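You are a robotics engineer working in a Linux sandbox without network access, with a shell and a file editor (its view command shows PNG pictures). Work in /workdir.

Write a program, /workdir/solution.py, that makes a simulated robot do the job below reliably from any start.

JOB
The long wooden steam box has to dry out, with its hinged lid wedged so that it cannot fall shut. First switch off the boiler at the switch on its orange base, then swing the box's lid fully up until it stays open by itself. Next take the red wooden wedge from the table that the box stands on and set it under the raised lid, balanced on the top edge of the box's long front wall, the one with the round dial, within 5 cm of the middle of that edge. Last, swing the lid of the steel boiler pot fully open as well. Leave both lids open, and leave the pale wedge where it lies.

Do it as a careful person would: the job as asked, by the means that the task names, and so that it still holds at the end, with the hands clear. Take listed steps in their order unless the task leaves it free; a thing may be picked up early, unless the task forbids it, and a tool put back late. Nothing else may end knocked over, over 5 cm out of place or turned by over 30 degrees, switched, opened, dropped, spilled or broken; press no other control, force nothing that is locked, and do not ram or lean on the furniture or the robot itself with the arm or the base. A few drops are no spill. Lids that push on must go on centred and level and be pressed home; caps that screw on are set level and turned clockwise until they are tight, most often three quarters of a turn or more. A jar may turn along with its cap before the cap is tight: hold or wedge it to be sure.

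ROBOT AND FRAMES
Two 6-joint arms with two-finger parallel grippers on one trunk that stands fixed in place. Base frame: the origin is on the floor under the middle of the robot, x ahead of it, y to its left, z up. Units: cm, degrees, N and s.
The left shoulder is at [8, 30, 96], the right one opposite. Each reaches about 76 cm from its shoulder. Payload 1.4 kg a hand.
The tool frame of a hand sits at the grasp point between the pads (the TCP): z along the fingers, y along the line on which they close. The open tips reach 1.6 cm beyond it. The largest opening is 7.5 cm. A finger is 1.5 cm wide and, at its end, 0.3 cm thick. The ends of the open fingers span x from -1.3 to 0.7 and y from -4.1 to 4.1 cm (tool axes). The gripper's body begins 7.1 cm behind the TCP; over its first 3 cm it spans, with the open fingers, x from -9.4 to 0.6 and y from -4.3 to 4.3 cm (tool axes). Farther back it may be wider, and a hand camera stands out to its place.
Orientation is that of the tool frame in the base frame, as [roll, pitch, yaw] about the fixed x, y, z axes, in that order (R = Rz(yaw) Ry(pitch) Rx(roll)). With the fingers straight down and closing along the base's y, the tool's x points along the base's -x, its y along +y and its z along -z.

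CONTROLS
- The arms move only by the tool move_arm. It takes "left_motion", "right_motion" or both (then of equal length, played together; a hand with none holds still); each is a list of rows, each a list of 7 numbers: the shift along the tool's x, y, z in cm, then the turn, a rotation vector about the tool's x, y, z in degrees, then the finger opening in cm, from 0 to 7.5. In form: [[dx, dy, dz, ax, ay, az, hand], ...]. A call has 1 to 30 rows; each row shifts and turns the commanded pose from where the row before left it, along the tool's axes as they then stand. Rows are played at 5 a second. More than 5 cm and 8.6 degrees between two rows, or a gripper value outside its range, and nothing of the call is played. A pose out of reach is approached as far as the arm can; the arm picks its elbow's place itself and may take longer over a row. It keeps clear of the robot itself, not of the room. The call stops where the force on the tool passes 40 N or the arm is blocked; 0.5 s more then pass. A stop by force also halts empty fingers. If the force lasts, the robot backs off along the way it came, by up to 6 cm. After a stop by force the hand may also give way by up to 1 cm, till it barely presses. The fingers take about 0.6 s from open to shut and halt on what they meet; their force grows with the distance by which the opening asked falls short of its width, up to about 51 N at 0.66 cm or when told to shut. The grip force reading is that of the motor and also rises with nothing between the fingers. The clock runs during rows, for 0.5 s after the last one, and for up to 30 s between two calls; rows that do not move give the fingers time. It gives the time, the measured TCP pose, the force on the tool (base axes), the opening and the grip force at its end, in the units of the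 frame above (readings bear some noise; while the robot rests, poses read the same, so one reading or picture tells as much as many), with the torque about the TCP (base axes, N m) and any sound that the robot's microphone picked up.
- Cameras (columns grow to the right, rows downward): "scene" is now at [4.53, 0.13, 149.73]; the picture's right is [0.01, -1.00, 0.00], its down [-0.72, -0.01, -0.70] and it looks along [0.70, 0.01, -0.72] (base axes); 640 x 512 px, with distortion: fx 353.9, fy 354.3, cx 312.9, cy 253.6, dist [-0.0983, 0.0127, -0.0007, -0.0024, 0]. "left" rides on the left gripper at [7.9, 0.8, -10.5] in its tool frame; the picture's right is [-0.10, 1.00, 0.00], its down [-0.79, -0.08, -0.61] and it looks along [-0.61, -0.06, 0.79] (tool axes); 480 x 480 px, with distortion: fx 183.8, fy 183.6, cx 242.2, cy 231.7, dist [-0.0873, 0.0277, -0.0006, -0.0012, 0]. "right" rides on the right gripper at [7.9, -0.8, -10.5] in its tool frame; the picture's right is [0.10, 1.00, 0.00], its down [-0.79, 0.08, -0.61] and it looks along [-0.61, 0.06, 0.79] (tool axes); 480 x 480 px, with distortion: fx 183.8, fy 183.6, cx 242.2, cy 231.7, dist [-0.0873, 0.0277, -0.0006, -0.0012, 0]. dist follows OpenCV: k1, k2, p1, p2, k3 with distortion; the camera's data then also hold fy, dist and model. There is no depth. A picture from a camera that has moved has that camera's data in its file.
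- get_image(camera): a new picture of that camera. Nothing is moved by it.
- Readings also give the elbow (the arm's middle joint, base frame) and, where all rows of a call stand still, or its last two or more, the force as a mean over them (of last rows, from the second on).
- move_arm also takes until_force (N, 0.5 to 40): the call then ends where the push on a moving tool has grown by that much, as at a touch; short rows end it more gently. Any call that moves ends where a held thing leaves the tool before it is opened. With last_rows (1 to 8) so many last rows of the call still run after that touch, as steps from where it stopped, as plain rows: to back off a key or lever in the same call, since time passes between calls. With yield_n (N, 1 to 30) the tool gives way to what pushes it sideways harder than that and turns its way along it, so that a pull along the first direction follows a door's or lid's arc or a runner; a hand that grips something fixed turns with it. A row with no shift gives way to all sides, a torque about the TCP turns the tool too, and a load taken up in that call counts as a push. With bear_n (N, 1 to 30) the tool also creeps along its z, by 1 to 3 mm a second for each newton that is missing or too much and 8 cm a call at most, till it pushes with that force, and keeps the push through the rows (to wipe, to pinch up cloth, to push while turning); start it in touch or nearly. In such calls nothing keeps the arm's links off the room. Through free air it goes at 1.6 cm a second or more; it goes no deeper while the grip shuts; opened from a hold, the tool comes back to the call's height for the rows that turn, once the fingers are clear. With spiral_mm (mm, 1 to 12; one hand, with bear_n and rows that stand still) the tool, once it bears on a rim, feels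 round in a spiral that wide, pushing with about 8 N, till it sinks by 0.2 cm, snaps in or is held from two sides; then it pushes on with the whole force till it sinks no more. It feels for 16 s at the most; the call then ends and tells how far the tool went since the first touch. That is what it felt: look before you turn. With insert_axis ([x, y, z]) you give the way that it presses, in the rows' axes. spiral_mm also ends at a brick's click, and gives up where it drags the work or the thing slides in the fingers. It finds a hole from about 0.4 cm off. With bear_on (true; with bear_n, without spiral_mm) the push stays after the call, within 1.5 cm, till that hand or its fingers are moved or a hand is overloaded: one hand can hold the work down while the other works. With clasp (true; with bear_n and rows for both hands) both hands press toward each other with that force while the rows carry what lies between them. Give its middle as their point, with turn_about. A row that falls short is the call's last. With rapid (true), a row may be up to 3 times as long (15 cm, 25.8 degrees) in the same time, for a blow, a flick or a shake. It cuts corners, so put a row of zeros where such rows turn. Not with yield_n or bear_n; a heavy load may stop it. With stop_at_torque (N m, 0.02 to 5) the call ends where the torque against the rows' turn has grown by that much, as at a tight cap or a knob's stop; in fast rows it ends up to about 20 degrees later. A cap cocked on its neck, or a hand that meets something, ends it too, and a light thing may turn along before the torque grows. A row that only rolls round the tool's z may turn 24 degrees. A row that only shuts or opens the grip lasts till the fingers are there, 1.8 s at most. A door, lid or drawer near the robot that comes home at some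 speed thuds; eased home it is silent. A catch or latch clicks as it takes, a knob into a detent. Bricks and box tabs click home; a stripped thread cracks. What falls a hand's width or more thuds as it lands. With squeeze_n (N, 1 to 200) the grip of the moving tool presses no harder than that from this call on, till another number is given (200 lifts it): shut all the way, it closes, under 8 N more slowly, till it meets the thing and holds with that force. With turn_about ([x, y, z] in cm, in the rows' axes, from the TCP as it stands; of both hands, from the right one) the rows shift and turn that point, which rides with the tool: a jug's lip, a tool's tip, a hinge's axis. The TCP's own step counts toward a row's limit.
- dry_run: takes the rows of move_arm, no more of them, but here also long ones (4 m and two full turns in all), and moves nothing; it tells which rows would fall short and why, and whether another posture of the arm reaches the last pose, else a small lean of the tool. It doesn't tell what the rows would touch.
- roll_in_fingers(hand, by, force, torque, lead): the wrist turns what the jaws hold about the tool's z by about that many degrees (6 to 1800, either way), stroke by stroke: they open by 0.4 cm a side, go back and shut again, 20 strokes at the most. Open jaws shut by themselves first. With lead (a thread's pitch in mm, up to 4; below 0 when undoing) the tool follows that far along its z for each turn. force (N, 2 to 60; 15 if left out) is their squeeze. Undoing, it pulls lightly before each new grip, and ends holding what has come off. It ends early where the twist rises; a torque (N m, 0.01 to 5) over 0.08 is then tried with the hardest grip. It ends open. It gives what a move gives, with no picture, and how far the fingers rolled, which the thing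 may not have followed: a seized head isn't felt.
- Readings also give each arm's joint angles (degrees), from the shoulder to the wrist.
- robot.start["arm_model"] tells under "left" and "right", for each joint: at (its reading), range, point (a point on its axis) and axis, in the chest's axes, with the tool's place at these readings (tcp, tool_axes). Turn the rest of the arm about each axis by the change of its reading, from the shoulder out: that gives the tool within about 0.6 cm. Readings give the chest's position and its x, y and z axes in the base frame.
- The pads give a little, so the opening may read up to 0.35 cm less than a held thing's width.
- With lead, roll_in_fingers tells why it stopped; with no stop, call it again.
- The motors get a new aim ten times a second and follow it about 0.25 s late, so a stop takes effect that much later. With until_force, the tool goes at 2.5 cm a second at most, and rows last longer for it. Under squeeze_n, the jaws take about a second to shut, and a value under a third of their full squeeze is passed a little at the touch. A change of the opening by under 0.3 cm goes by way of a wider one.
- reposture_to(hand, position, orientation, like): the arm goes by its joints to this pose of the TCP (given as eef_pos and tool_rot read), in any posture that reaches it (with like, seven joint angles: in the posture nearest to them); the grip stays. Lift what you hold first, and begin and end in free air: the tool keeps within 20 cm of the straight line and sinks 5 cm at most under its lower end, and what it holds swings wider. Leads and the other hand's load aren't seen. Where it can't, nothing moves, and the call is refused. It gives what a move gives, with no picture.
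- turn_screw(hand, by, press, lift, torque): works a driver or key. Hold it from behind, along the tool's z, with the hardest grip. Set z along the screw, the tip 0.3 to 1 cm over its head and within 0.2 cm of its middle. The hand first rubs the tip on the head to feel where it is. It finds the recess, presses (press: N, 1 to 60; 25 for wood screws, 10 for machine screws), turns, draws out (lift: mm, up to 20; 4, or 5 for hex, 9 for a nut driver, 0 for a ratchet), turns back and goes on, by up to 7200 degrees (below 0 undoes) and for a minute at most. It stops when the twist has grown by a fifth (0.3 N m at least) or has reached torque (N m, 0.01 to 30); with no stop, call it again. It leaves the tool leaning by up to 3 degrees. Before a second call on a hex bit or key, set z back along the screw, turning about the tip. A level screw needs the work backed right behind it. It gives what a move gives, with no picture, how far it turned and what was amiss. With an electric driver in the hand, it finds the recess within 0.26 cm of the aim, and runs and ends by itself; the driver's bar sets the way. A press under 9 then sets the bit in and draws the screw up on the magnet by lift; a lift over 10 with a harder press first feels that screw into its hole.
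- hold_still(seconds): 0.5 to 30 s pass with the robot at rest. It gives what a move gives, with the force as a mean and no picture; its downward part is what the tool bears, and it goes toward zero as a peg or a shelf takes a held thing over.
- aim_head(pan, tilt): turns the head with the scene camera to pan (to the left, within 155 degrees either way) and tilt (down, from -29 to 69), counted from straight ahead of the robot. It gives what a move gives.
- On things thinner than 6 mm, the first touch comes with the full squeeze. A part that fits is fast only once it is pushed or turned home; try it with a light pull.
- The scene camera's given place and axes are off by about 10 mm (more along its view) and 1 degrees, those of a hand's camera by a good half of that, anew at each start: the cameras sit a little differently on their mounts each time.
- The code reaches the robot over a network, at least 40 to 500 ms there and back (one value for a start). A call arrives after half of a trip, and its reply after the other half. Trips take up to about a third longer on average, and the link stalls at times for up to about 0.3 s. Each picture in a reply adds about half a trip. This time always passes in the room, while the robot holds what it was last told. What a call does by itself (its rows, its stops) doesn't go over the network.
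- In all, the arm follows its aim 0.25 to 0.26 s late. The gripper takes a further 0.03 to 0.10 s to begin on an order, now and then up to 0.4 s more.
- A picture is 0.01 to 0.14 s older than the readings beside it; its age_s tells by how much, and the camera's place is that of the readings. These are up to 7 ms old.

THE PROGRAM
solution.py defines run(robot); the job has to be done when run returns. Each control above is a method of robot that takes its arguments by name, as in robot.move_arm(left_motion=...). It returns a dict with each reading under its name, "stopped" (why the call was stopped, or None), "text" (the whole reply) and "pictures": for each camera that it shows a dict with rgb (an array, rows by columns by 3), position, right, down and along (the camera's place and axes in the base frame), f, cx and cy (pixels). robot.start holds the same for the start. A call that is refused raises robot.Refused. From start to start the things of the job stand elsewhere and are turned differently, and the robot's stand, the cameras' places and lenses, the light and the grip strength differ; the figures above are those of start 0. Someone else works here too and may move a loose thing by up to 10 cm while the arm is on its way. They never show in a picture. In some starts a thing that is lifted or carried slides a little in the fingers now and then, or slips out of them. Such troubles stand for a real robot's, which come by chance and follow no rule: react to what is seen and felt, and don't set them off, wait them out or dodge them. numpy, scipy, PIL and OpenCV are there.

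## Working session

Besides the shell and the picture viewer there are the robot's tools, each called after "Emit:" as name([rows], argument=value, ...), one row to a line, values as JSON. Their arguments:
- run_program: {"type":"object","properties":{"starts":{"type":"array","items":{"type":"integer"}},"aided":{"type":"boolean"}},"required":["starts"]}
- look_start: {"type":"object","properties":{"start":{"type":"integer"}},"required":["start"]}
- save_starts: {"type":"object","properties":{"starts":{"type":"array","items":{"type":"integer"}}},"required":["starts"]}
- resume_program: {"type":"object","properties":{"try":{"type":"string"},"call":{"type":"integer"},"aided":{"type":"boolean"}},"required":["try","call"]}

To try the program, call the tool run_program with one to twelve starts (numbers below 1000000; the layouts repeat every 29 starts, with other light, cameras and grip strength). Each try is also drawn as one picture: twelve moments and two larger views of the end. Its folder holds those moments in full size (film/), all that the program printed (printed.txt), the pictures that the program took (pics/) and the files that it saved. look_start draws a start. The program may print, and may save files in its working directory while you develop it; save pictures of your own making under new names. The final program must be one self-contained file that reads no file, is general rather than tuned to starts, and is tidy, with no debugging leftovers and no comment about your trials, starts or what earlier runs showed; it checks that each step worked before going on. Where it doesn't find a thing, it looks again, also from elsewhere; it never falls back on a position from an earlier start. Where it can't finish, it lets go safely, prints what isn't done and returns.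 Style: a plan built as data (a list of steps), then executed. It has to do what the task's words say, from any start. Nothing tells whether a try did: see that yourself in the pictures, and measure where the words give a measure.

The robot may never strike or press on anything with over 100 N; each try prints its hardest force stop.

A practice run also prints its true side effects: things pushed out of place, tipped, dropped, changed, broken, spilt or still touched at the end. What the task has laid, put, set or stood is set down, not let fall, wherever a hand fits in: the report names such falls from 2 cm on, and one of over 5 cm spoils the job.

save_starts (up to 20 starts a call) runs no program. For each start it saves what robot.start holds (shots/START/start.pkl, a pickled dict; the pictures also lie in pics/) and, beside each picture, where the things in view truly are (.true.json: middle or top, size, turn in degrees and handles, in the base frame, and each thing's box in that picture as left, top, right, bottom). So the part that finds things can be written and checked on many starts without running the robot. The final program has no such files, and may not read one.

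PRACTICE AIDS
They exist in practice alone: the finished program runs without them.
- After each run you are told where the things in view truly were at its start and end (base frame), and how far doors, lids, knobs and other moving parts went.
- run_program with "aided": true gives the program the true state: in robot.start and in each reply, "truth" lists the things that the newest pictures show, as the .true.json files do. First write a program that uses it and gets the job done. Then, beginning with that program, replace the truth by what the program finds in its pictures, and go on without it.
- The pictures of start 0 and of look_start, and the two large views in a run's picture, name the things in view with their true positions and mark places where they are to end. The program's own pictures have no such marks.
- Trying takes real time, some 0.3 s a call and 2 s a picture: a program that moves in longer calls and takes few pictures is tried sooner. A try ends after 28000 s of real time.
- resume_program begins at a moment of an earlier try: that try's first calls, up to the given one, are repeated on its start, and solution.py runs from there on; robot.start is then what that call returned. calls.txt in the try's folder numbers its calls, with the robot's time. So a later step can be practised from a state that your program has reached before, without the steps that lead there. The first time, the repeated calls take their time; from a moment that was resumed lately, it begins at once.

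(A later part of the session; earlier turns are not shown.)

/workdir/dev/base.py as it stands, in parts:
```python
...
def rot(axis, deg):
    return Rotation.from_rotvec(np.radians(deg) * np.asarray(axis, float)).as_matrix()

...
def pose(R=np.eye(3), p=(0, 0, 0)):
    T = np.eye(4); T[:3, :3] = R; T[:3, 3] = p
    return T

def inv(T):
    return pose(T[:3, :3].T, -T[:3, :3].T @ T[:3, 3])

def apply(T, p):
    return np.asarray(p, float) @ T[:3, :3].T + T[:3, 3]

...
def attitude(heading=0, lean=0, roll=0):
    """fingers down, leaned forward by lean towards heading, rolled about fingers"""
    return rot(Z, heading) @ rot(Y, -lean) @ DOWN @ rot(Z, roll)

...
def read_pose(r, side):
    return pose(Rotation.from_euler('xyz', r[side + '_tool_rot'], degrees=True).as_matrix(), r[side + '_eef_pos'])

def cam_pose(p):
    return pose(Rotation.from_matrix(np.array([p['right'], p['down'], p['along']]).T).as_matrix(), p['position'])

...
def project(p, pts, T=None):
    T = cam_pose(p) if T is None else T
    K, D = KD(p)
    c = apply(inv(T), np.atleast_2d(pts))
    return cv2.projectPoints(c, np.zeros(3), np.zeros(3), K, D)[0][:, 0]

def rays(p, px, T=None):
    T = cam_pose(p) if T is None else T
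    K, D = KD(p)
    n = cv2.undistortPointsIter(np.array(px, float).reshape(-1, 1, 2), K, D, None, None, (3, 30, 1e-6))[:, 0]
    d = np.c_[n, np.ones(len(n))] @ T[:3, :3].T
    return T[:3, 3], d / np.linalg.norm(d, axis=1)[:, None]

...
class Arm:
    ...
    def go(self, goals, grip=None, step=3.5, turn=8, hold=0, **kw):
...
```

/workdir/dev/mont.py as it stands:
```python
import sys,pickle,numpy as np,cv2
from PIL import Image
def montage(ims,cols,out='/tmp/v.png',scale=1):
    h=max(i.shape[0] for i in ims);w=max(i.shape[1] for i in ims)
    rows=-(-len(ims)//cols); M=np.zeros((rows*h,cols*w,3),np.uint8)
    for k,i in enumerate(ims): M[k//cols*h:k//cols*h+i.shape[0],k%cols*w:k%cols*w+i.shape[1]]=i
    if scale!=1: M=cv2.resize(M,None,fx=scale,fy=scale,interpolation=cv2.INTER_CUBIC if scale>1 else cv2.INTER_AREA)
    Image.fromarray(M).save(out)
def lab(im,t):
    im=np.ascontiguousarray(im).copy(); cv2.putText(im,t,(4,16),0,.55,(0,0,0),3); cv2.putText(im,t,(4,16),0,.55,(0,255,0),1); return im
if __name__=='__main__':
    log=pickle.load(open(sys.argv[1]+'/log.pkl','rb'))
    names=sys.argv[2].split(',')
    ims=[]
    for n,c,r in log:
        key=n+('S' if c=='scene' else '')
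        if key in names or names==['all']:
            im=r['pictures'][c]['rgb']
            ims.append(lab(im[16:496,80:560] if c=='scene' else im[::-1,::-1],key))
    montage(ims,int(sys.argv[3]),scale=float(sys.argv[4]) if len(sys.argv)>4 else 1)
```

View /tmp/v1.png

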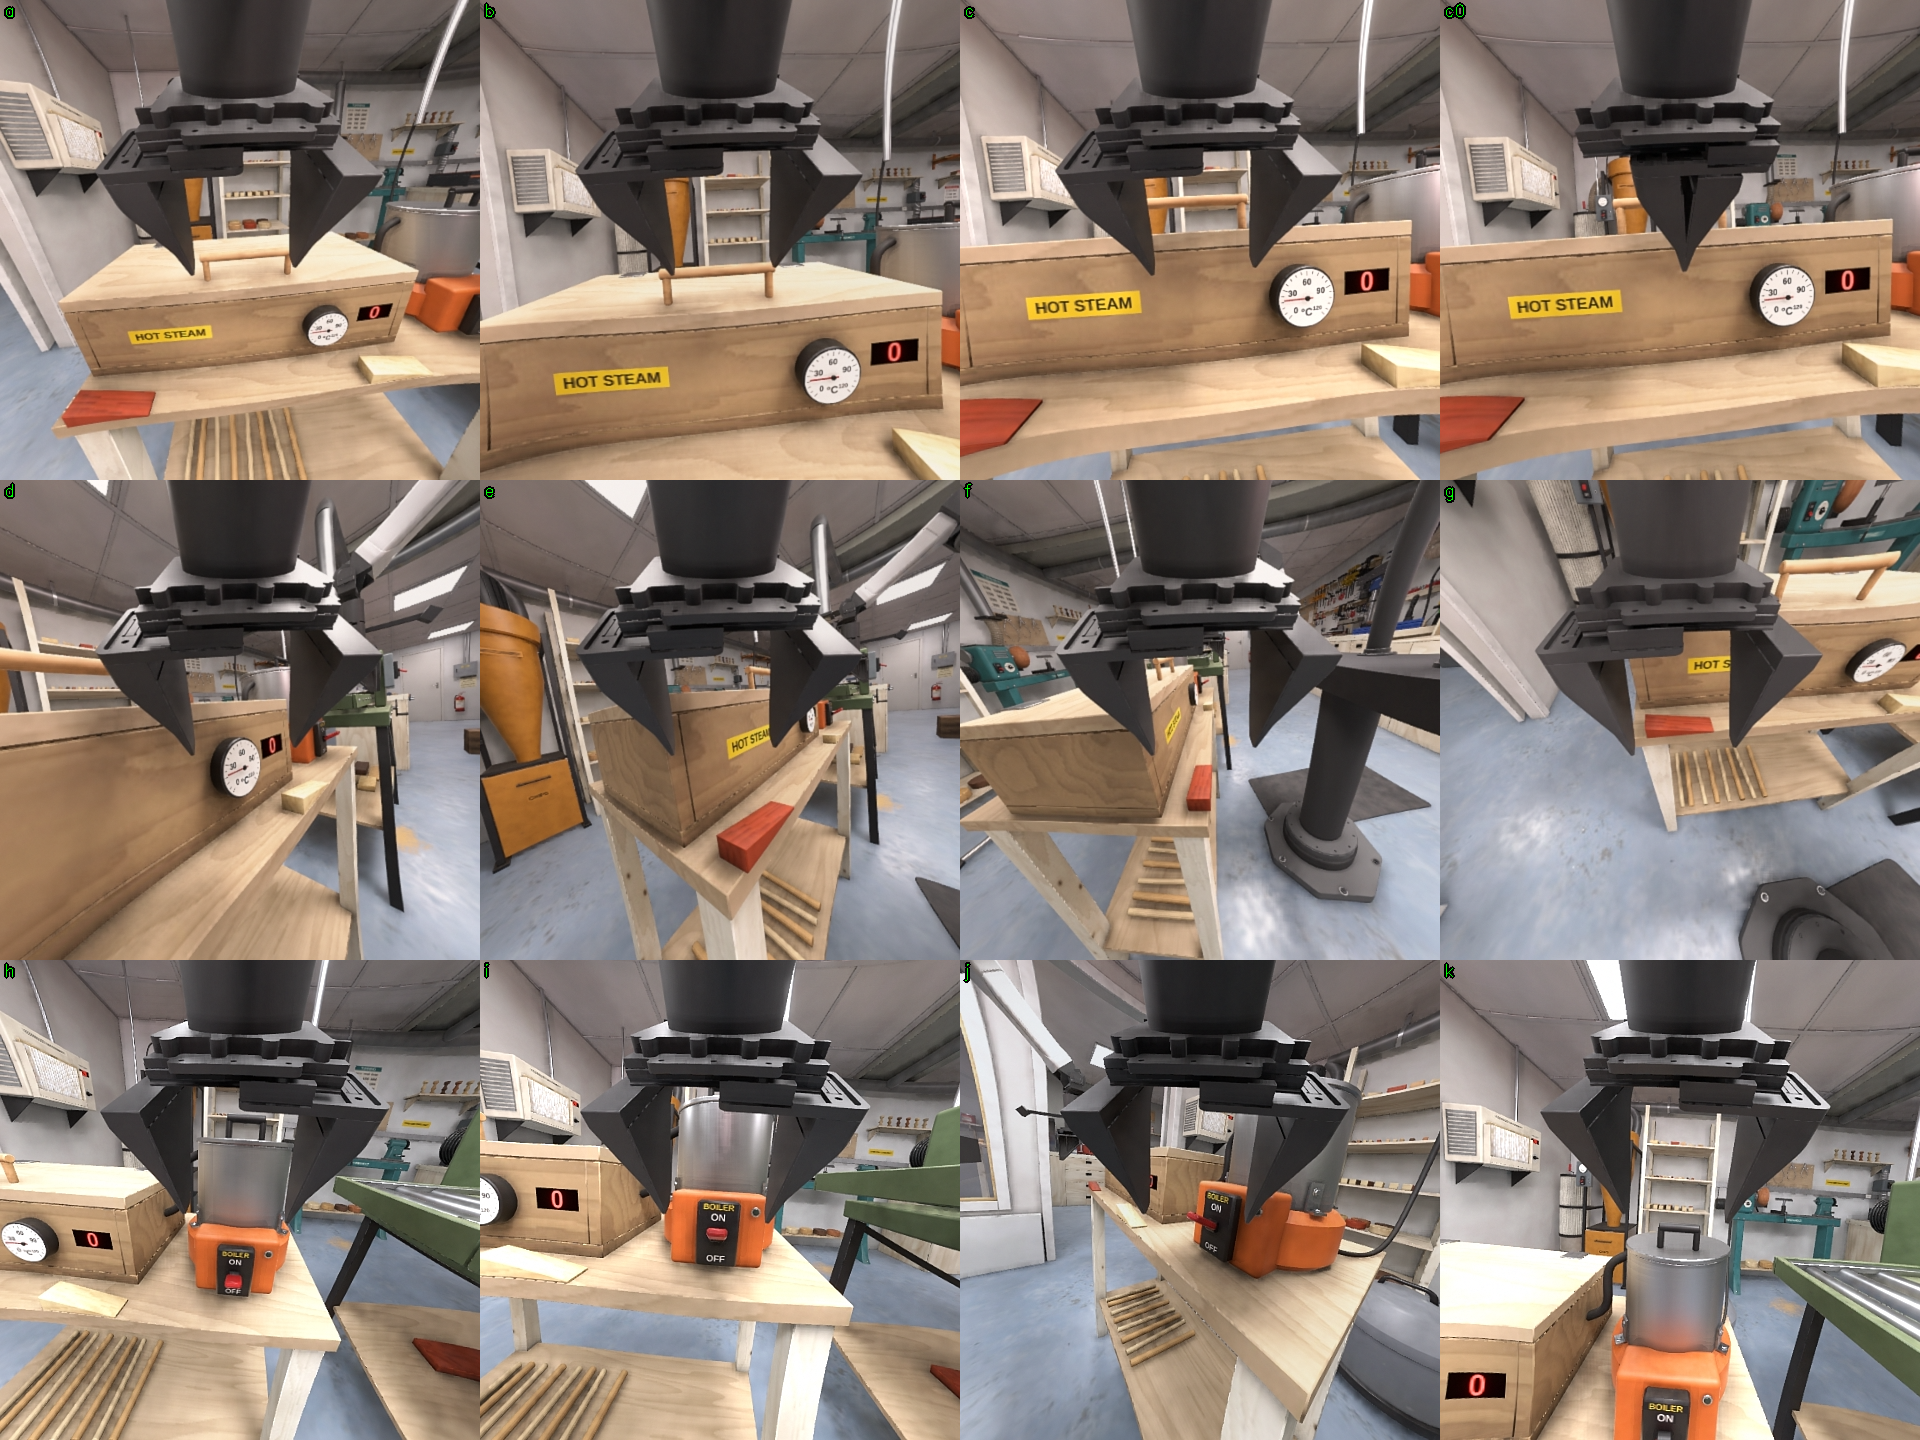

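View /tmp/v.png

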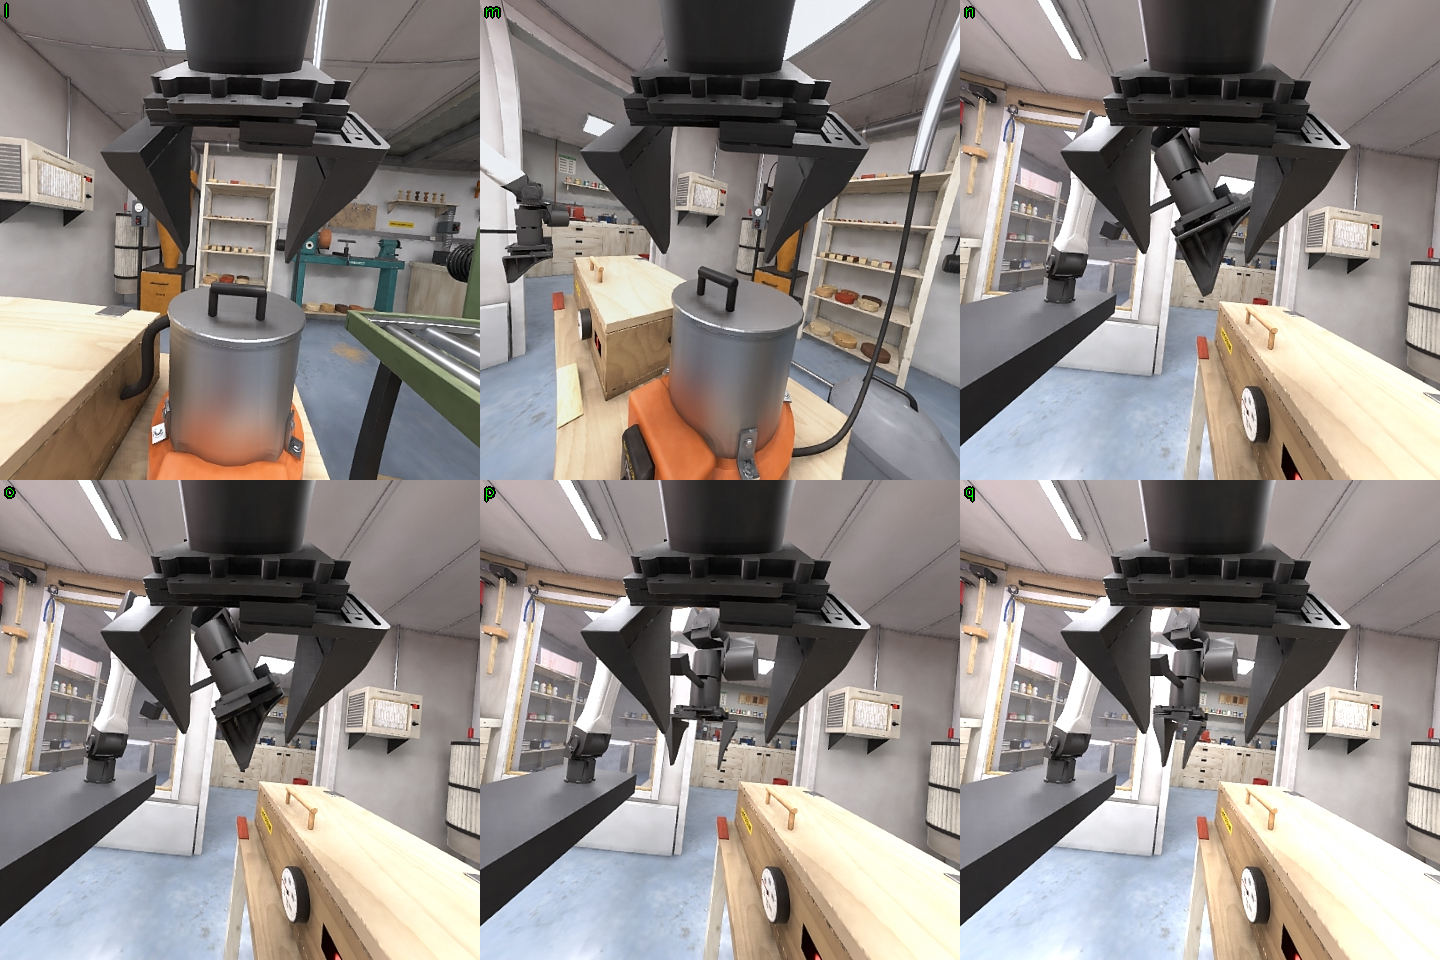

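```bash
cd /workdir/dev && cat > ex2.py <<'E'

import pickle
np.set_printoptions(suppress=True, precision=2, linewidth=200)
def run(robot):
    log = []
    def shot(name, *cams):
        for c in cams:
            r = robot.get_image(camera=c); log.append((name, c, dict(r)))
        tr(r, name)
    def tr(r, name=''):
        t = r.get('truth') or []
        if isinstance(t, dict): t = t['things']
        print('   TRUTH', name, [(x['name'][-9:], x['now']) for x in t if 'now' in x], [l for l in r['text'].split('\n') if 'sound' in l or 'hear' in l])
    L, R = Arm(robot, 'left'), Arm(robot, 'right')
    A = attitude(0, 45)
    R.go(pose(A, (43, -23, 83)), grip=0); shot('s0', 'right')
    R.go(pose(A, (46.3, -23, 82))); shot('s1', 'right')
    for z in (80, 79, 78, 77, 76):
        tr(R.go(pose(A, (46.3, -23, z)), step=.4))
    shot('s2', 'right')
    R.go(pose(A, (43, -23, 79))); shot('s3', 'right')
    R.go(pose(A, (43, -23, 100)), grip=3)
    def arc(piv, r, a0, th): 
        a = math.radians(a0 + th); return np.array([piv[0] - r * math.cos(a), piv[1], piv[2] + r * math.sin(a)])
    box = lambda th: arc((75.3, 18, 86.9), 21.6, 9.6, th)
    pot = lambda th: arc((71.5, -23, 94.5), 12.93, 14.8, th)
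    B = attitude(0, 50, 90)
    L.go(pose(attitude(0, 30), (42, 20, 97)), grip=3.5)
    L.go(pose(B, box(0) - 5 * B[:, 2])); shot('b0', 'left', 'scene')
    L.go(pose(B, box(0)), step=1); shot('b1', 'left')
    for th in (10, 20, 10, 0):
        tr(L.go(pose(B, box(th)), step=1))
    shot('b2', 'left')
    for ths in ((10, 20, 30), (40,), (50,), (55,), (50,), (45,), (40,), (30,)):
        tr(L.go([pose(B, box(th)) for th in ths], step=1))
        if ths == (55,): shot('b3', 'left', 'scene')
    B = attitude(0, 50, -90)
    R.go(pose(B, pot(0) - 6 * B[:, 2])); shot('p0', 'right')
    R.go(pose(B, pot(0)), step=1); shot('p1', 'right')
    for ths in ((10,), (20,), (10,), (0,), (10, 20, 30), (40,), (50,), (60,), (50,), (40,), (30,)):
        tr(R.go([pose(B, pot(th)) for th in ths], step=1))
        if ths == (60,): shot('p3', 'right', 'scene')
    pickle.dump(log, open('log.pkl', 'wb'))
E
cat base.py ex2.py > ../solution.py
```

```text
(no output)
```

Emit:
run_program(starts=[0], aided=true)

```text
start 0: the program ran to its end; ended at 60 s after 51 calls; force stops 0; side effects: boiler lid is still touched; picture: runs/004_start0/film.png
truly, at the start (base frame, cm): steam boiler switch middle [47.9, -23.0, 77.9], turned to 50.0 degrees (shut 0.0, open 50.0); steam box lid middle [62.9, 18.0, 86.0], turned to -0.0 degrees (shut 0.0, open 105.0); padauk wedge middle [46.2, 37.8, 73.5], turned 0.0 degrees; boiler lid middle [62.7, -23.0, 94.7], turned to -0.0 degrees (shut 0.0, open 110.0); pine wedge middle [46.5, -3.2, 73.5], turned 0.0 degrees
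truly, at the end (base frame, cm): steam boiler switch middle [48.0, -23.0, 76.3], turned to -0.0 degrees (shut 0.0, open 50.0); steam box lid middle [62.9, 18.0, 86.0], turned to -0.0 degrees (shut 0.0, open 105.0); padauk wedge middle [46.2, 37.8, 73.5], turned 0.0 degrees; boiler lid middle [63.4, -23.0, 97.9], turned to 21.7 degrees (shut 0.0, open 110.0); pine wedge middle [46.5, -3.2, 73.5], turned 0.0 degrees
truly, parts that move: steam boiler switch turns from 0 (shut) to 50 (open) degrees: 50 at the start, -0 to 50 on the way, -0 at the end; steam box lid turns from 0 (shut) to 105 (open) degrees: -0 at the start, -0 to -0 on the way, -0 at the end; boiler lid turns from 0 (shut) to 110 (open) degrees: -0 at the start, -0 to 47.9 on the way, 21.7 at the end
 q [15.7, 22.5, 0.0, 93.5, 17.0, 101.9, -79.4]
   TRUTH  [('er switch', -0.0), ('m box lid', -0.0), ('oiler lid', 0.5)] []
right t 47.0 goal [ 60.9 -23.  101.9] err [-1.28 -0.07 -1.06] [-0.6  3.2 -0.3] F [-8.9, -1.0, -2.1] w 3.04 q [15.5, 23.9, 0.0, 86.3, 24.2, 101.9, -79.5]
   TRUTH  [('er switch', -0.0), ('m box lid', -0.0), ('oiler lid', 8.5)] []
right t 48.3 goal [ 59.8 -23.   99.9] err [-0.57 -0.08 -1.31] [-0.5  2.9 -0.2] F [3.8, 1.9, 0.8] w 3.03 q [15.6, 23.6, 0.0, 92.0, 18.5, 101.9, -79.4]
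   TRUTH  [('er switch', -0.0), ('m box lid', -0.0), ('oiler lid', 0.0)] ['heard: thud']
right t 49.6 goal [ 59.  -23.   97.8] err [ 0.01  0.01 -0.68] [ 0.   0.9 -0.1] F [2.4, 0.5, -0.5] w 3.01 q [15.8, 23.2, 0.0, 97.4, 11.4, 101.9, -79.4]
   TRUTH  [('er switch', -0.0), ('m box lid', -0.0), ('oiler lid', -0.0)] []
right t 52.0 goal [ 62.3 -23.  103.6] err [-0.82 -0.07 -0.6 ] [-0.1  1.7 -0.4] F [-8.0, -1.7, -2.9] w 3.01 q [14.9, 27.0, 0.0, 77.9, 27.9, 101.5, -79.8]
   TRUTH  [('er switch', -0.0), ('m box lid', -0.0), ('oiler lid', 22.5)] []
right t 53.3 goal [ 64.  -23.  105.1] err [-0.64 -0.04 -0.53] [-0.1  1.3 -0.4] F [-8.1, -1.5, -3.5] w 3.01 q [14.3, 31.4, 0.0, 67.9, 32.9, 101.1, -80.2]
   TRUTH  [('er switch', -0.0), ('m box lid', -0.0), ('oiler lid', 33.3)] []
right t 54.6 goal [ 66.  -23.  106.2] err [-0.62  0.   -0.39] [-0.1  1.1 -0.4] F [-9.6, -1.8, -5.0] w 3.01 q [13.8, 37.3, 0.0, 55.8, 38.9, 100.7, -80.6]
   TRUTH  [('er switch', -0.0), ('m box lid', -0.0), ('oiler lid', 43.5)] []
right t 55.9 goal [ 68.1 -23.  107. ] err [-1.76  0.01 -0.61] [-1.2  4.  -0. ] F [-10.4, -1.5, -2.4] w 3.02 q [13.6, 45.5, 0.0, 38.5, 51.0, 100.6, -81.3]
   TRUTH  [('er switch', -0.0), ('m box lid', -0.0), ('oiler lid', 47.9)] []
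   TRUTH p3 [('er switch', -0.0), ('m box lid', -0.0), ('oiler lid', 47.9)] []
right t 57.6 goal [ 66.  -23.  106.2] err [-0.39  0.02 -0.23] [-0.5  1.1 -0. ] F [6.2, 2.9, 5.5] w 3.01 q [13.7, 38.0, 0.0, 54.2, 39.8, 100.6, -81.3]
   TRUTH  [('er switch', -0.0), ('m box lid', -0.0), ('oiler lid', 44.7)] []
right t 58.9 goal [ 64.  -23.  105.1] err [-0.06 -0.14 -0.9 ] [-0.5  1.5  0.1] F [5.5, 1.2, 2.3] w 2.98 q [14.0, 32.8, 0.0, 66.6, 33.0, 100.7, -81.0]
   TRUTH  [('er switch', -0.0), ('m box lid', -0.0), ('oiler lid', 33.6)] []
right t 60.2 goal [ 62.3 -23.  103.6] err [-0.16 -0.24 -1.38] [-0.4  2.2  0.2] F [7.9, 2.2, 1.1] w 2.98 q [14.3, 28.5, 0.0, 77.0, 27.6, 100.7, -80.7]
   TRUTH  [('er switch', -0.0), ('m box lid', -0.0), ('oiler lid', 21.7)] []
```

```bash
cd /workdir/dev; head -52 ../runs/004_start0/printed.txt | sed 's/ q \[.*//' | cut -c1-220; python3 mont.py ../runs/004_start0 s1,s2,s3,b0,b1,b3,p0,p1,p3,p3S,b3S,b0S 4 0.8
```

```text
right t 2.0 goal [ 43. -23.  83.] err [ 0.19 -0.09  0.25] [-0.   0.1  0.1] F [1.7, -0.4, 3.4] w 0.0
   TRUTH s0 [('er switch', 50.0), ('m box lid', -0.0), ('oiler lid', -0.0)] []
right t 3.2 goal [ 46.3 -23.   82. ] err [-0.33  0.05  0.09] [-0.1  0.4 -0.3] F [-4.2, -0.4, 1.1] w 0.0
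   TRUTH s1 [('er switch', 50.0), ('m box lid', -0.0), ('oiler lid', -0.0)] []
right t 5.1 goal [ 46.3 -23.   80. ] err [0.22 0.01 0.41] [ 0.1 -0.3 -0.4] F [0.1, -0.2, 1.2] w 0.0
   TRUTH  [('er switch', 50.0), ('m box lid', -0.0), ('oiler lid', -0.0)] []
right t 6.4 goal [ 46.3 -23.   79. ] err [0.25 0.03 0.42] [ 0.1 -0.4 -0.4] F [-0.5, -0.6, 2.9] w 0.0
   TRUTH  [('er switch', 49.0), ('m box lid', -0.0), ('oiler lid', -0.0)] []
right t 7.6 goal [ 46.3 -23.   78. ] err [0.35 0.04 0.59] [ 0.2 -0.8 -0.4] F [0.0, -0.7, 3.2] w 0.0
   TRUTH  [('er switch', 33.7), ('m box lid', -0.0), ('oiler lid', -0.0)] []
right t 8.9 goal [ 46.3 -23.   77. ] err [0.16 0.02 0.38] [ 0.1 -0.3 -0.3] F [0.3, 0.6, 1.6] w 0.0
   TRUTH  [('er switch', 0.1), ('m box lid', -0.0), ('oiler lid', -0.0)] ['heard: click']
right t 10.2 goal [ 46.3 -23.   76. ] err [0.18 0.01 0.91] [ 0.2 -0.9 -0.3] F [-4.9, -0.6, 9.4] w 0.0
   TRUTH  [('er switch', -0.0), ('m box lid', -0.0), ('oiler lid', -0.0)] []
   TRUTH s2 [('er switch', -0.0), ('m box lid', -0.0), ('oiler lid', -0.0)] []
right t 11.5 goal [ 43. -23.  79.] err [ 0.24 -0.01 -0.08] [ 0.1 -0.4  0.1] F [4.8, 0.5, -3.6] w 0.0
   TRUTH s3 [('er switch', -0.0), ('m box lid', -0.0), ('oiler lid', -0.0)] []
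right t 13.6 goal [ 43. -23. 100.] err [ 0.   -0.06 -0.62] [-0.1  0.8  0.1] F [-1.6, -0.6, -3.0] w 3.01
left t 15.1 goal [42. 20. 97.] err [-0.06 -0.07  0.04] [-0.1  0.3 -0.2] F [-0.9, 1.4, -0.2] w 3.53
left t 18.2 goal [50.2 18.  93.7] err [-0.01  0.1   0.58] [-0.2 -0.6  0.5] F [0.8, -2.4, 2.2] w 3.53
   TRUTH b0 [('er switch', -0.0), ('m box lid', -0.0), ('oiler lid', -0.0)] []
left t 20.4 goal [54.  18.  90.5] err [-0.39  0.04  0.07] [0.2 0.3 0.3] F [-6.4, 1.5, -0.2] w 3.53
   TRUTH b1 [('er switch', -0.0), ('m box lid', -0.0), ('oiler lid', -0.0)] []
left t 22.1 goal [55.  18.  94.1] err [-0.98  0.07 -2.28] [ 1.1  3.5 -0.2] F [-2.0, -0.3, -3.2] w 3.52
   TRUTH  [('er switch', -0.0), ('m box lid', -0.0), ('oiler lid', -0.0)] []
left t 23.6 goal [56.5 18.  97.6] err [-0.17 -0.08 -0.75] [0.2 0.5 0.2] F [-0.7, -0.5, -1.5] w 3.48
   TRUTH  [('er switch', -0.0), ('m box lid', -0.0), ('oiler lid', -0.0)] []
left t 25.0 goal [55.  18.  94.1] err [ 0.22  0.04 -0.16] [ 0.2  0.5 -0.2] F [3.3, -1.6, -0.2] w 3.48
   TRUTH  [('er switch', -0.0), ('m box lid', -0.0), ('oiler lid', -0.0)] []
left t 26.5 goal [54.  18.  90.5] err [ 0.82 -0.1   2.  ] [-0.8 -3.1  0.1] F [0.2, -0.1, 4.4] w 3.5
   TRUTH  [('er switch', -0.0), ('m box lid', -0.0), ('oiler lid', -0.0)] []
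   TRUTH b2 [('er switch', -0.0), ('m box lid', -0.0), ('oiler lid', -0.0)] []
left t 29.8 goal [ 58.7  18.  100.7] err [-0.25 -0.14  0.33] [-0.2 -0.6  0.2] F [-5.7, 1.9, -1.4] w 3.49
   TRUTH  [('er switch', -0.0), ('m box lid', -0.0), ('oiler lid', -0.0)] []
left t 31.3 goal [ 61.3  18.  103.3] err [-0.14 -0.15  0.31] [-0.2 -0.6  0.2] F [-6.5, 3.0, -3.0] w 3.49
   TRUTH  [('er switch', -0.0), ('m box lid', -0.0), ('oiler lid', -0.0)] []
left t 32.8 goal [ 64.4  18.  105.5] err [-0.16  0.    0.34] [-0.2 -0.5  0.2] F [-12.6, 3.5, -4.8] w 3.49
   TRUTH  [('er switch', -0.0), ('m box lid', -0.0), ('oiler lid', -0.0)] []
left t 33.9 goal [ 66.   18.  106.4] err [-0.14 -0.07  0.53] [-0.2 -0.5  0.1] F [-11.1, 3.4, -5.3] w 3.49
   TRUTH  [('er switch', -0.0), ('m box lid', -0.0), ('oiler lid', -0.0)] []
   TRUTH b3 [('er switch', -0.0), ('m box lid', -0.0), ('oiler lid', -0.0)] []
left t 35.4 goal [ 64.4  18.  105.5] err [ 0.17  0.1  -0.83] [ 0.3  0.9 -0.1] F [6.7, -2.1, 2.4] w 3.49
   TRUTH  [('er switch', -0.0), ('m box lid', -0.0), ('oiler lid', -0.0)] []
left t 36.5 goal [ 62.8  18.  104.5] err [ 0.21  0.11 -0.64] [ 0.3  0.8 -0.3] F [11.9, -3.4, 4.0] w 3.49
   TRUTH  [('er switch', -0.0), ('m box lid', -0.0), ('oiler lid', -0.0)] []
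left t 37.6 goal [ 61.3  18.  103.3] err [ 0.19  0.03 -0.62] [ 0.3  0.8 -0.3] F [8.6, -2.8, 2.5] w 3.49
   TRUTH  [('er switch', -0.0), ('m box lid', -0.0), ('oiler lid', -0.0)] []
left t 39.0 goal [ 58.7  18.  100.7] err [ 0.2   0.02 -0.53] [ 0.3  0.7 -0.3] F [9.0, -3.5, 0.9] w 3.49
   TRUTH  [('er switch', -0.0), ('m box lid', -0.0), ('oiler lid', -0.0)] []
right t 42.1 goal [ 54.4 -23.  101.7] err [-0.28 -0.06 -0.03] [ 0.   0.1 -0.3] F [-5.5, -1.4, -1.5] w 3.01
   TRUTH p0 [('er switch', -0.0), ('m box lid', -0.0), ('oiler lid', -0.0)] []
right t 44.2 goal [ 59.  -23.   97.8] err [-0.45 -0.01 -0.04] [-0.1  0.4 -0.3] F [-5.1, -2.4, 0.9] w 3.01
```

View /tmp/v.png

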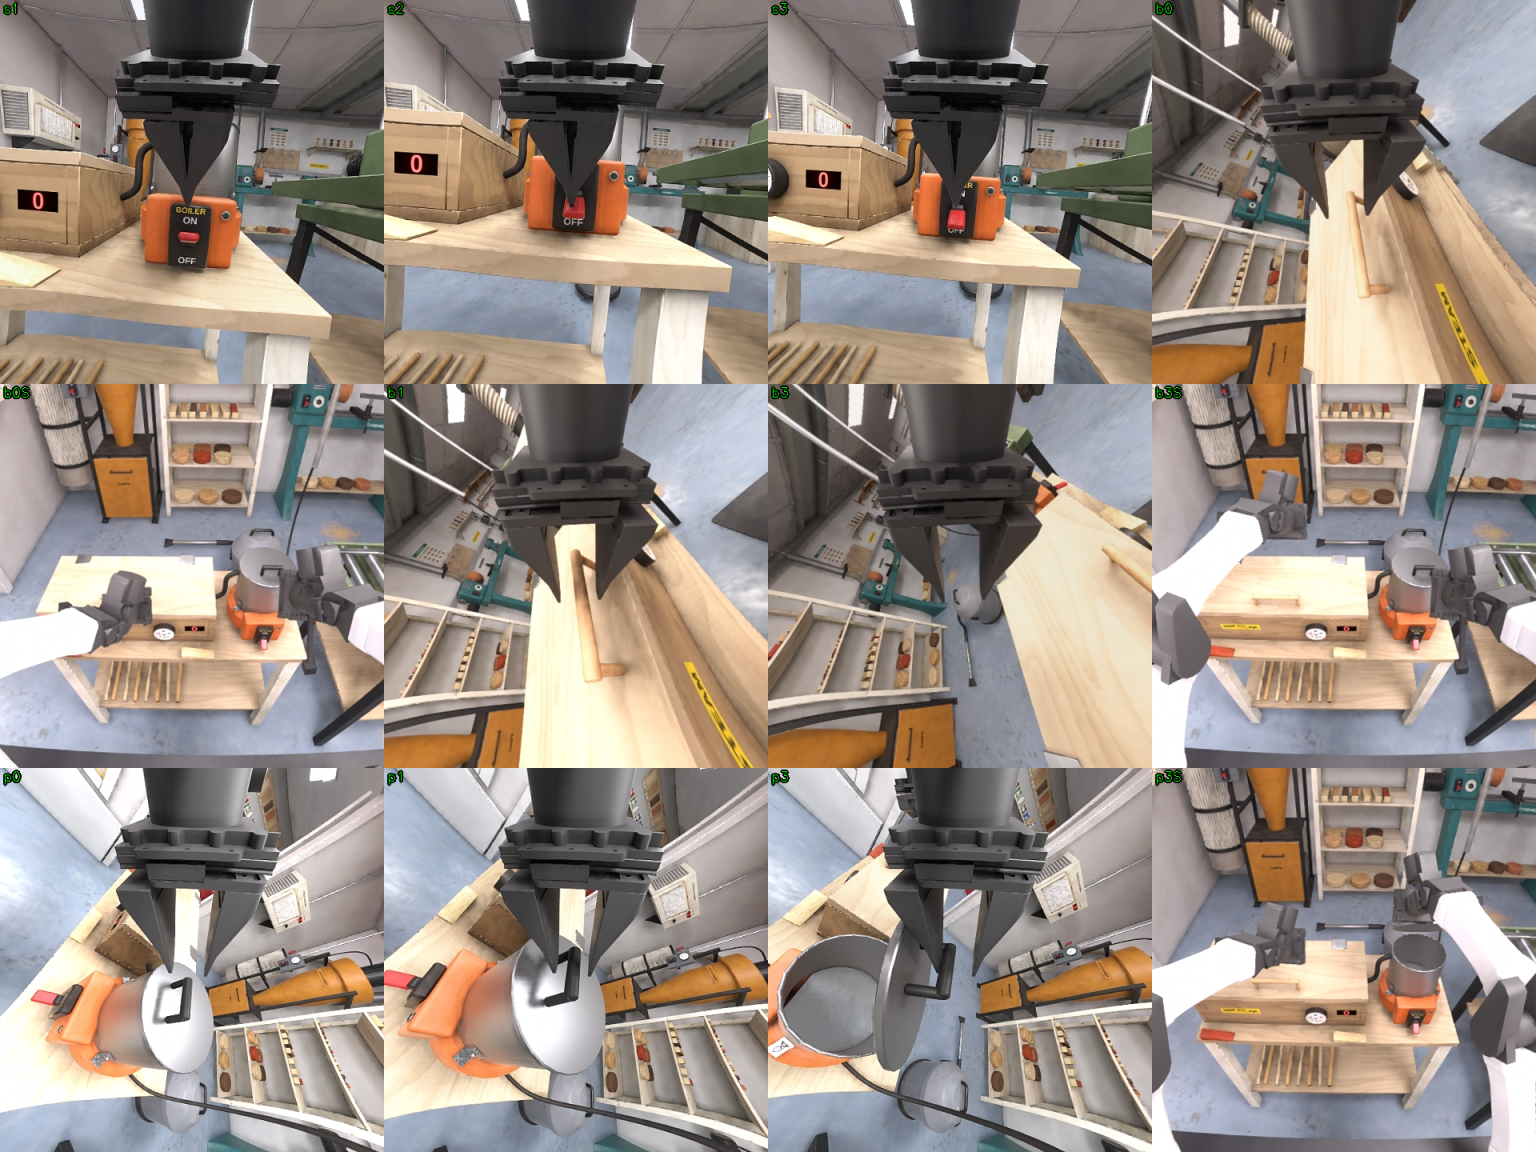

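```bash
cd /workdir/dev && cat > /tmp/a.py <<'E'
import sys,pickle; sys.path.insert(0,'/workdir/dev')
from base import *
from scipy.optimize import least_squares
np.set_printoptions(suppress=True,precision=2,linewidth=200)
log={n+('S' if c=='scene' else ''):r['pictures'][c] for n,c,r in pickle.load(open('/workdir/runs/003_start0/log.pkl','rb'))}
obs={
'a':dict(lfl=(59,301),lfr=(418,269),lTL=(128,331),lTR=(211,325),lBR=(212,338),lBL=(131,344),dial=(327,329),dTL=(360,307),dTR=(393,303),dBR=(389,318),dBL=(357,322),barL=(201,258),barR=(293,253),pL=(208,279),pR=(288,274),bbl=(96,377),bbr=(403,341),tfl=(53,432)),
'b':dict(lTL=(74,374),lTR=(188,366),lBR=(189,387),lBL=(77,395),dial=(353,377),dTL=(391,341),dTR=(439,338),dBR=(437,362),dBL=(391,366),lfr=(461,291),bbr=(462,408),barL=(180,273),barR=(296,267),pL=(188,303),pR=(290,297)),
'c':dict(lTL=(66,297),lTR=(180,290),lBR=(181,313),lBL=(70,320),dial=(346,296),dTL=(385,269),dTR=(429,267),dBR=(428,292),dBL=(385,295),lfr=(451,220),bbr=(448,336)),
'd':dict(dial=(242,287),lfr=(286,219)),
'e':dict(lfl=(198,218),bbl=(201,366),tfl=(253,414),lBL=(249,274),lTL=(247,254),lbl=(106,231)),
'f':dict(bbl=(199,339),tfl=(254,345),bbb=(61,334),tbl=(4,339)),
'g':dict(lTL=(248,178),lBL=(248,192),dial=(437,184),barL=(343,87),barR=(458,77),tfl=(196,256)),
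'h':dict(dial=(22,281),dTL=(72,271),dTR=(111,272),dBR=(113,288),dBL=(76,286),lfr=(131,238),bbr=(141,323),tfr=(339,377),sw=(233,321),pbarL=(227,157),pbarR=(265,158),oTL=(195,277),oTR=(277,281),oBL=(197,329),oBR=(271,334),kTL=(217,287),kTR=(253,289),kBL=(217,336),kBR=(247,338)),
'i':dict(dTL=(57,227),dTR=(98,227),dBR=(98,250),dBL=(58,247),lfr=(121,185),bbr=(124,296),tfr=(371,341),sw=(237,275),oTL=(193,232),oTR=(287,238),oBL=(192,299),oBR=(280,305),kTL=(218,241),kTR=(259,243),kBL=(217,305),kBR=(254,307)),
'j':dict(tfr=(344,428),sw=(233,255),oTR=(292,229),oBR=(296,317)),
'k':dict(dTL=(6,412),dTR=(65,411),dBR=(66,438),dBL=(9,437),lfr=(92,367),pbarL=(218,269),pbarR=(259,271),oTL=(179,413),oTR=(283,420)),
'l':dict(pbarL=(210,288),pbarR=(267,291),lbr=(146,310)),
'm':dict(pbarL=(219,271),pbarR=(256,282),lfr=(126,323),bbr=(127,400),lfl=(93,256)),
'n':dict(dial=(290,414),lfl=(258,303),barL=(288,311),barR=(315,331),pR=(311,347)),
}
names=sorted({k for o in obs.values() for k in o}); views=list(obs)
T0={v:cam_pose(log[v]) for v in views}
D={v:{k:rays(log[v],[479-np.array(p)],np.eye(4))[1][0] for k,p in obs[v].items()} for v in views}
P0=[]
for n in names:
    P0.append(np.mean([apply(T0[v],D[v][n]*28) for v in views if n in obs[v]],0))
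def un(x):
    P=dict(zip(names,x[:3*len(names)].reshape(-1,3))); C=x[3*len(names):].reshape(-1,6)
    return P,C
def f(x):
    P,C=un(x); r=[]
    for v,c in zip(views,C):
        R=rot(c[3:],1)@T0[v][:3,:3]; o=T0[v][:3,3]+c[:3]
        for k,d in D[v].items():
            w=P[k]-o; r+=list((w/np.linalg.norm(w)-R@d)*184)
        r+=list(c[:3]/.8)+list(c[3:]/3)
    r+=list(((P['barL']+P['barR'])/2-[54,18,90.5])*20)+list(((P['pbarL']+P['pbarR'])/2-[59,-23,97.8])*20)+list((P['sw']-[47.1,-23,78.3])*3)
    for k in('bbl','bbr','tfl','tfr','bbb','tbl'): r.append((P[k][2]-72.4)*20)
    for k in('lfl','lfr','lbl','lbr','pL','pR'): r.append((P[k][2]-86.9)*10)
    for k in('lfl','bbl','bbr','lTL','lTR','lBL','lBR'): r.append((P[k][0]-P['lfr'][0])*10)
    return np.array(r)
s=least_squares(f,np.r_[np.ravel(P0),np.zeros(6*len(views))],loss='soft_l1')
P,C=un(s.x)
for k in names: print(k,P[k],sum(k in o for o in obs.values()),end='; ')
print()
for v,c in zip(views,C):
    cam=np.array([7.9,.8 if v<'h' else -.8,-10.5])
    tc=T0[v][:3,:3]@np.array([0,.17,13.16]) 
    print(v,c,'tcp err',c[:3]+rot(c[3:],1)@tc-tc)
print(np.sqrt(np.mean(s.fun**2)))
E
python3 /tmp/a.py
```

```text
barL [54.09 24.65 90.6 ] 4; barR [53.9  11.33 90.42] 4; bbb [71.35 44.86 72.4 ] 1; bbl [51.07 44.32 72.39] 3; bbr [50.92 -8.04 72.39] 6; dBL [50.7   1.09 78.6 ] 6; dBR [50.74 -4.74 78.51] 6; dTL [50.76  1.12 81.54] 6; dTR [50.8  -4.83 81.5 ] 6; dial [48.82  7.4  79.83] 7; kBL [ 49.29 -20.9   73.29] 2; kBR [ 49.35 -25.39  73.4 ] 2; kTL [ 50.61 -20.5   81.  ] 2; kTR [ 50.73 -25.42  81.12] 2; lBL [50.99 36.02 79.02] 5; lBR [50.99 24.22 78.83] 3; lTL [51.   36.03 81.44] 5; lTR [50.99 24.07 81.34] 3; lbl [ 9374690.67 -2043247.35       86.9 ] 1; lbr [72.37 -5.45 86.9 ] 1; lfl [50.84 42.76 86.86] 4; lfr [51.   -7.97 86.89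] 8; oBL [ 50.14 -17.62  73.34] 2; oBR [ 52.13 -29.35  72.28] 3; oTL [ 51.46 -17.25  81.74] 3; oTR [ 50.97 -28.62  82.1 ] 4; pL [54.5  24.14 86.91] 2; pR [53.82 12.06 86.94] 3; pbarL [ 58.86 -20.13  97.66] 4; pbarR [ 59.13 -25.86  97.93] 4; sw [ 47.58 -23.1   78.18] 3; tbl [79.32 45.84 72.4 ] 1; tfl [44.53 44.91 72.4 ] 4; tfr [ 45.3  -37.66  72.4 ] 3; 
a [-0.    0.18  0.6   0.43 -2.54  0.08] tcp err [0.2  0.23 1.14]
b [ 0.11  0.5   0.99 -0.17 -1.68 -0.29] tcp err [0.14 0.43 1.37]
c [-0.17  0.49  0.78 -0.1  -2.4  -0.27] tcp err [-0.12  0.43  1.33]
d [ 0.21 -0.31  0.82 -0.74 -2.04  0.07] tcp err [ 0.27 -0.32  1.25]
e [ 0.52  0.86  1.12  1.59  0.28 -0.33] tcp err [0.46 0.85 0.81]
f [ 0.69 -0.29 -0.64  0.66 -1.77  0.52] tcp err [ 0.95 -0.22 -0.73]
g [-0.11  0.02  1.73  2.37  0.61  0.9 ] tcp err [-0.22  0.57  1.62]
h [-0.22  0.17  0.26 -1.07 -1.09 -1.48] tcp err [-0.11 -0.24  0.48]
i [-0.48  0.47  0.3  -0.86 -1.01 -2.34] tcp err [-0.42 -0.09  0.52]
j [ 0.71 -1.42 -0.06  0.2   1.39 -0.03] tcp err [ 0.65 -1.42 -0.21]
k [-0.55  1.07  0.08 -0.58 -2.05 -3.24] tcp err [-0.48  0.32  0.55]
l [ 0.31  0.    0.05 -1.08 -0.74  0.34] tcp err [0.33 0.06 0.21]
m [-0.14  0.36 -0.17 -1.46 -0.56 -1.92] tcp err [ 0.19  0.02 -0.32]
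n [-0.1   0.98 -0.23  0.32  0.77 -2.6 ] tcp err [ 0.51  0.94 -0.17]
0.7747823223372579
```

```bash
cd /workdir/dev && cat >> mont.py <<'E'
def zoom(im,x0,y0,x1,y1,k,gamma=1,step=20):
    c=cv2.resize(np.ascontiguousarray(im[y0:y1,x0:x1]),None,fx=k,fy=k,interpolation=cv2.INTER_CUBIC)
    c=(255*(c/255.)**gamma).astype(np.uint8)
    for x in range(-(-x0//step)*step,x1,step):
        X=int((x-x0+.5)*k); cv2.line(c,(X,0),(X,8),(0,255,0)); cv2.putText(c,str(x),(X-12,20),0,.4,(0,255,0))
        for y in range(-(-y0//step)*step,y1,step): cv2.circle(c,(X,int((y-y0+.5)*k)),1,(0,255,0),-1)
    for y in range(-(-y0//step)*step,y1,step):
        Y=int((y-y0+.5)*k); cv2.putText(c,str(y),(2,Y+4),0,.4,(0,255,0))
    return c
E
cat > /tmp/a.py <<'E'
import sys,pickle; sys.path.insert(0,'/workdir/dev')
from base import *; from mont import *
log={n+('S' if c=='scene' else ''):r['pictures'][c] for n,c,r in pickle.load(open('/workdir/runs/003_start0/log.pkl','rb'))}
a=zoom(log['c']['rgb'][::-1,::-1],90,110,390,290,4,.6)
b=zoom(log['o']['rgb'][::-1,::-1],200,180,295,300,6,.6)
Image.fromarray(np.hstack([a,b])).save('/tmp/v.png')
d=pickle.load(open('/workdir/shots/0/start.pkl','rb'))
for s in('left','right'):
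    M=inv(read_pose(d,s))@cam_pose(d['pictures'][s]); print(M.round(3))
    print(479-project(d['pictures'][s],[[0,3.75,1.6],[0,-3.75,1.6],[0,0,1.6]],M))
E
python3 /tmp/a.py
```

```text
[[-9.6000e-02 -7.8800e-01 -6.0900e-01  7.9030e+00]
 [ 9.9500e-01 -7.6000e-02 -6.0000e-02  7.9700e-01]
 [ 1.0000e-03 -6.1200e-01  7.9100e-01 -1.0481e+01]
 [ 0.0000e+00  0.0000e+00  0.0000e+00  1.0000e+00]]
[[189.10778846 265.1453261 ]
 [283.70837285 257.54457157]
 [237.08144375 261.36314221]]
[[ 9.7000e-02 -7.8700e-01 -6.0900e-01  7.9780e+00]
 [ 9.9500e-01  7.8000e-02  5.9000e-02 -6.9300e-01]
 [ 1.0000e-03 -6.1200e-01  7.9100e-01 -1.0507e+01]
 [ 0.0000e+00  0.0000e+00  0.0000e+00  1.0000e+00]]
[[191.35129761 256.96691918]
 [285.59967276 264.73459306]
 [237.74947111 260.86164808]]
```

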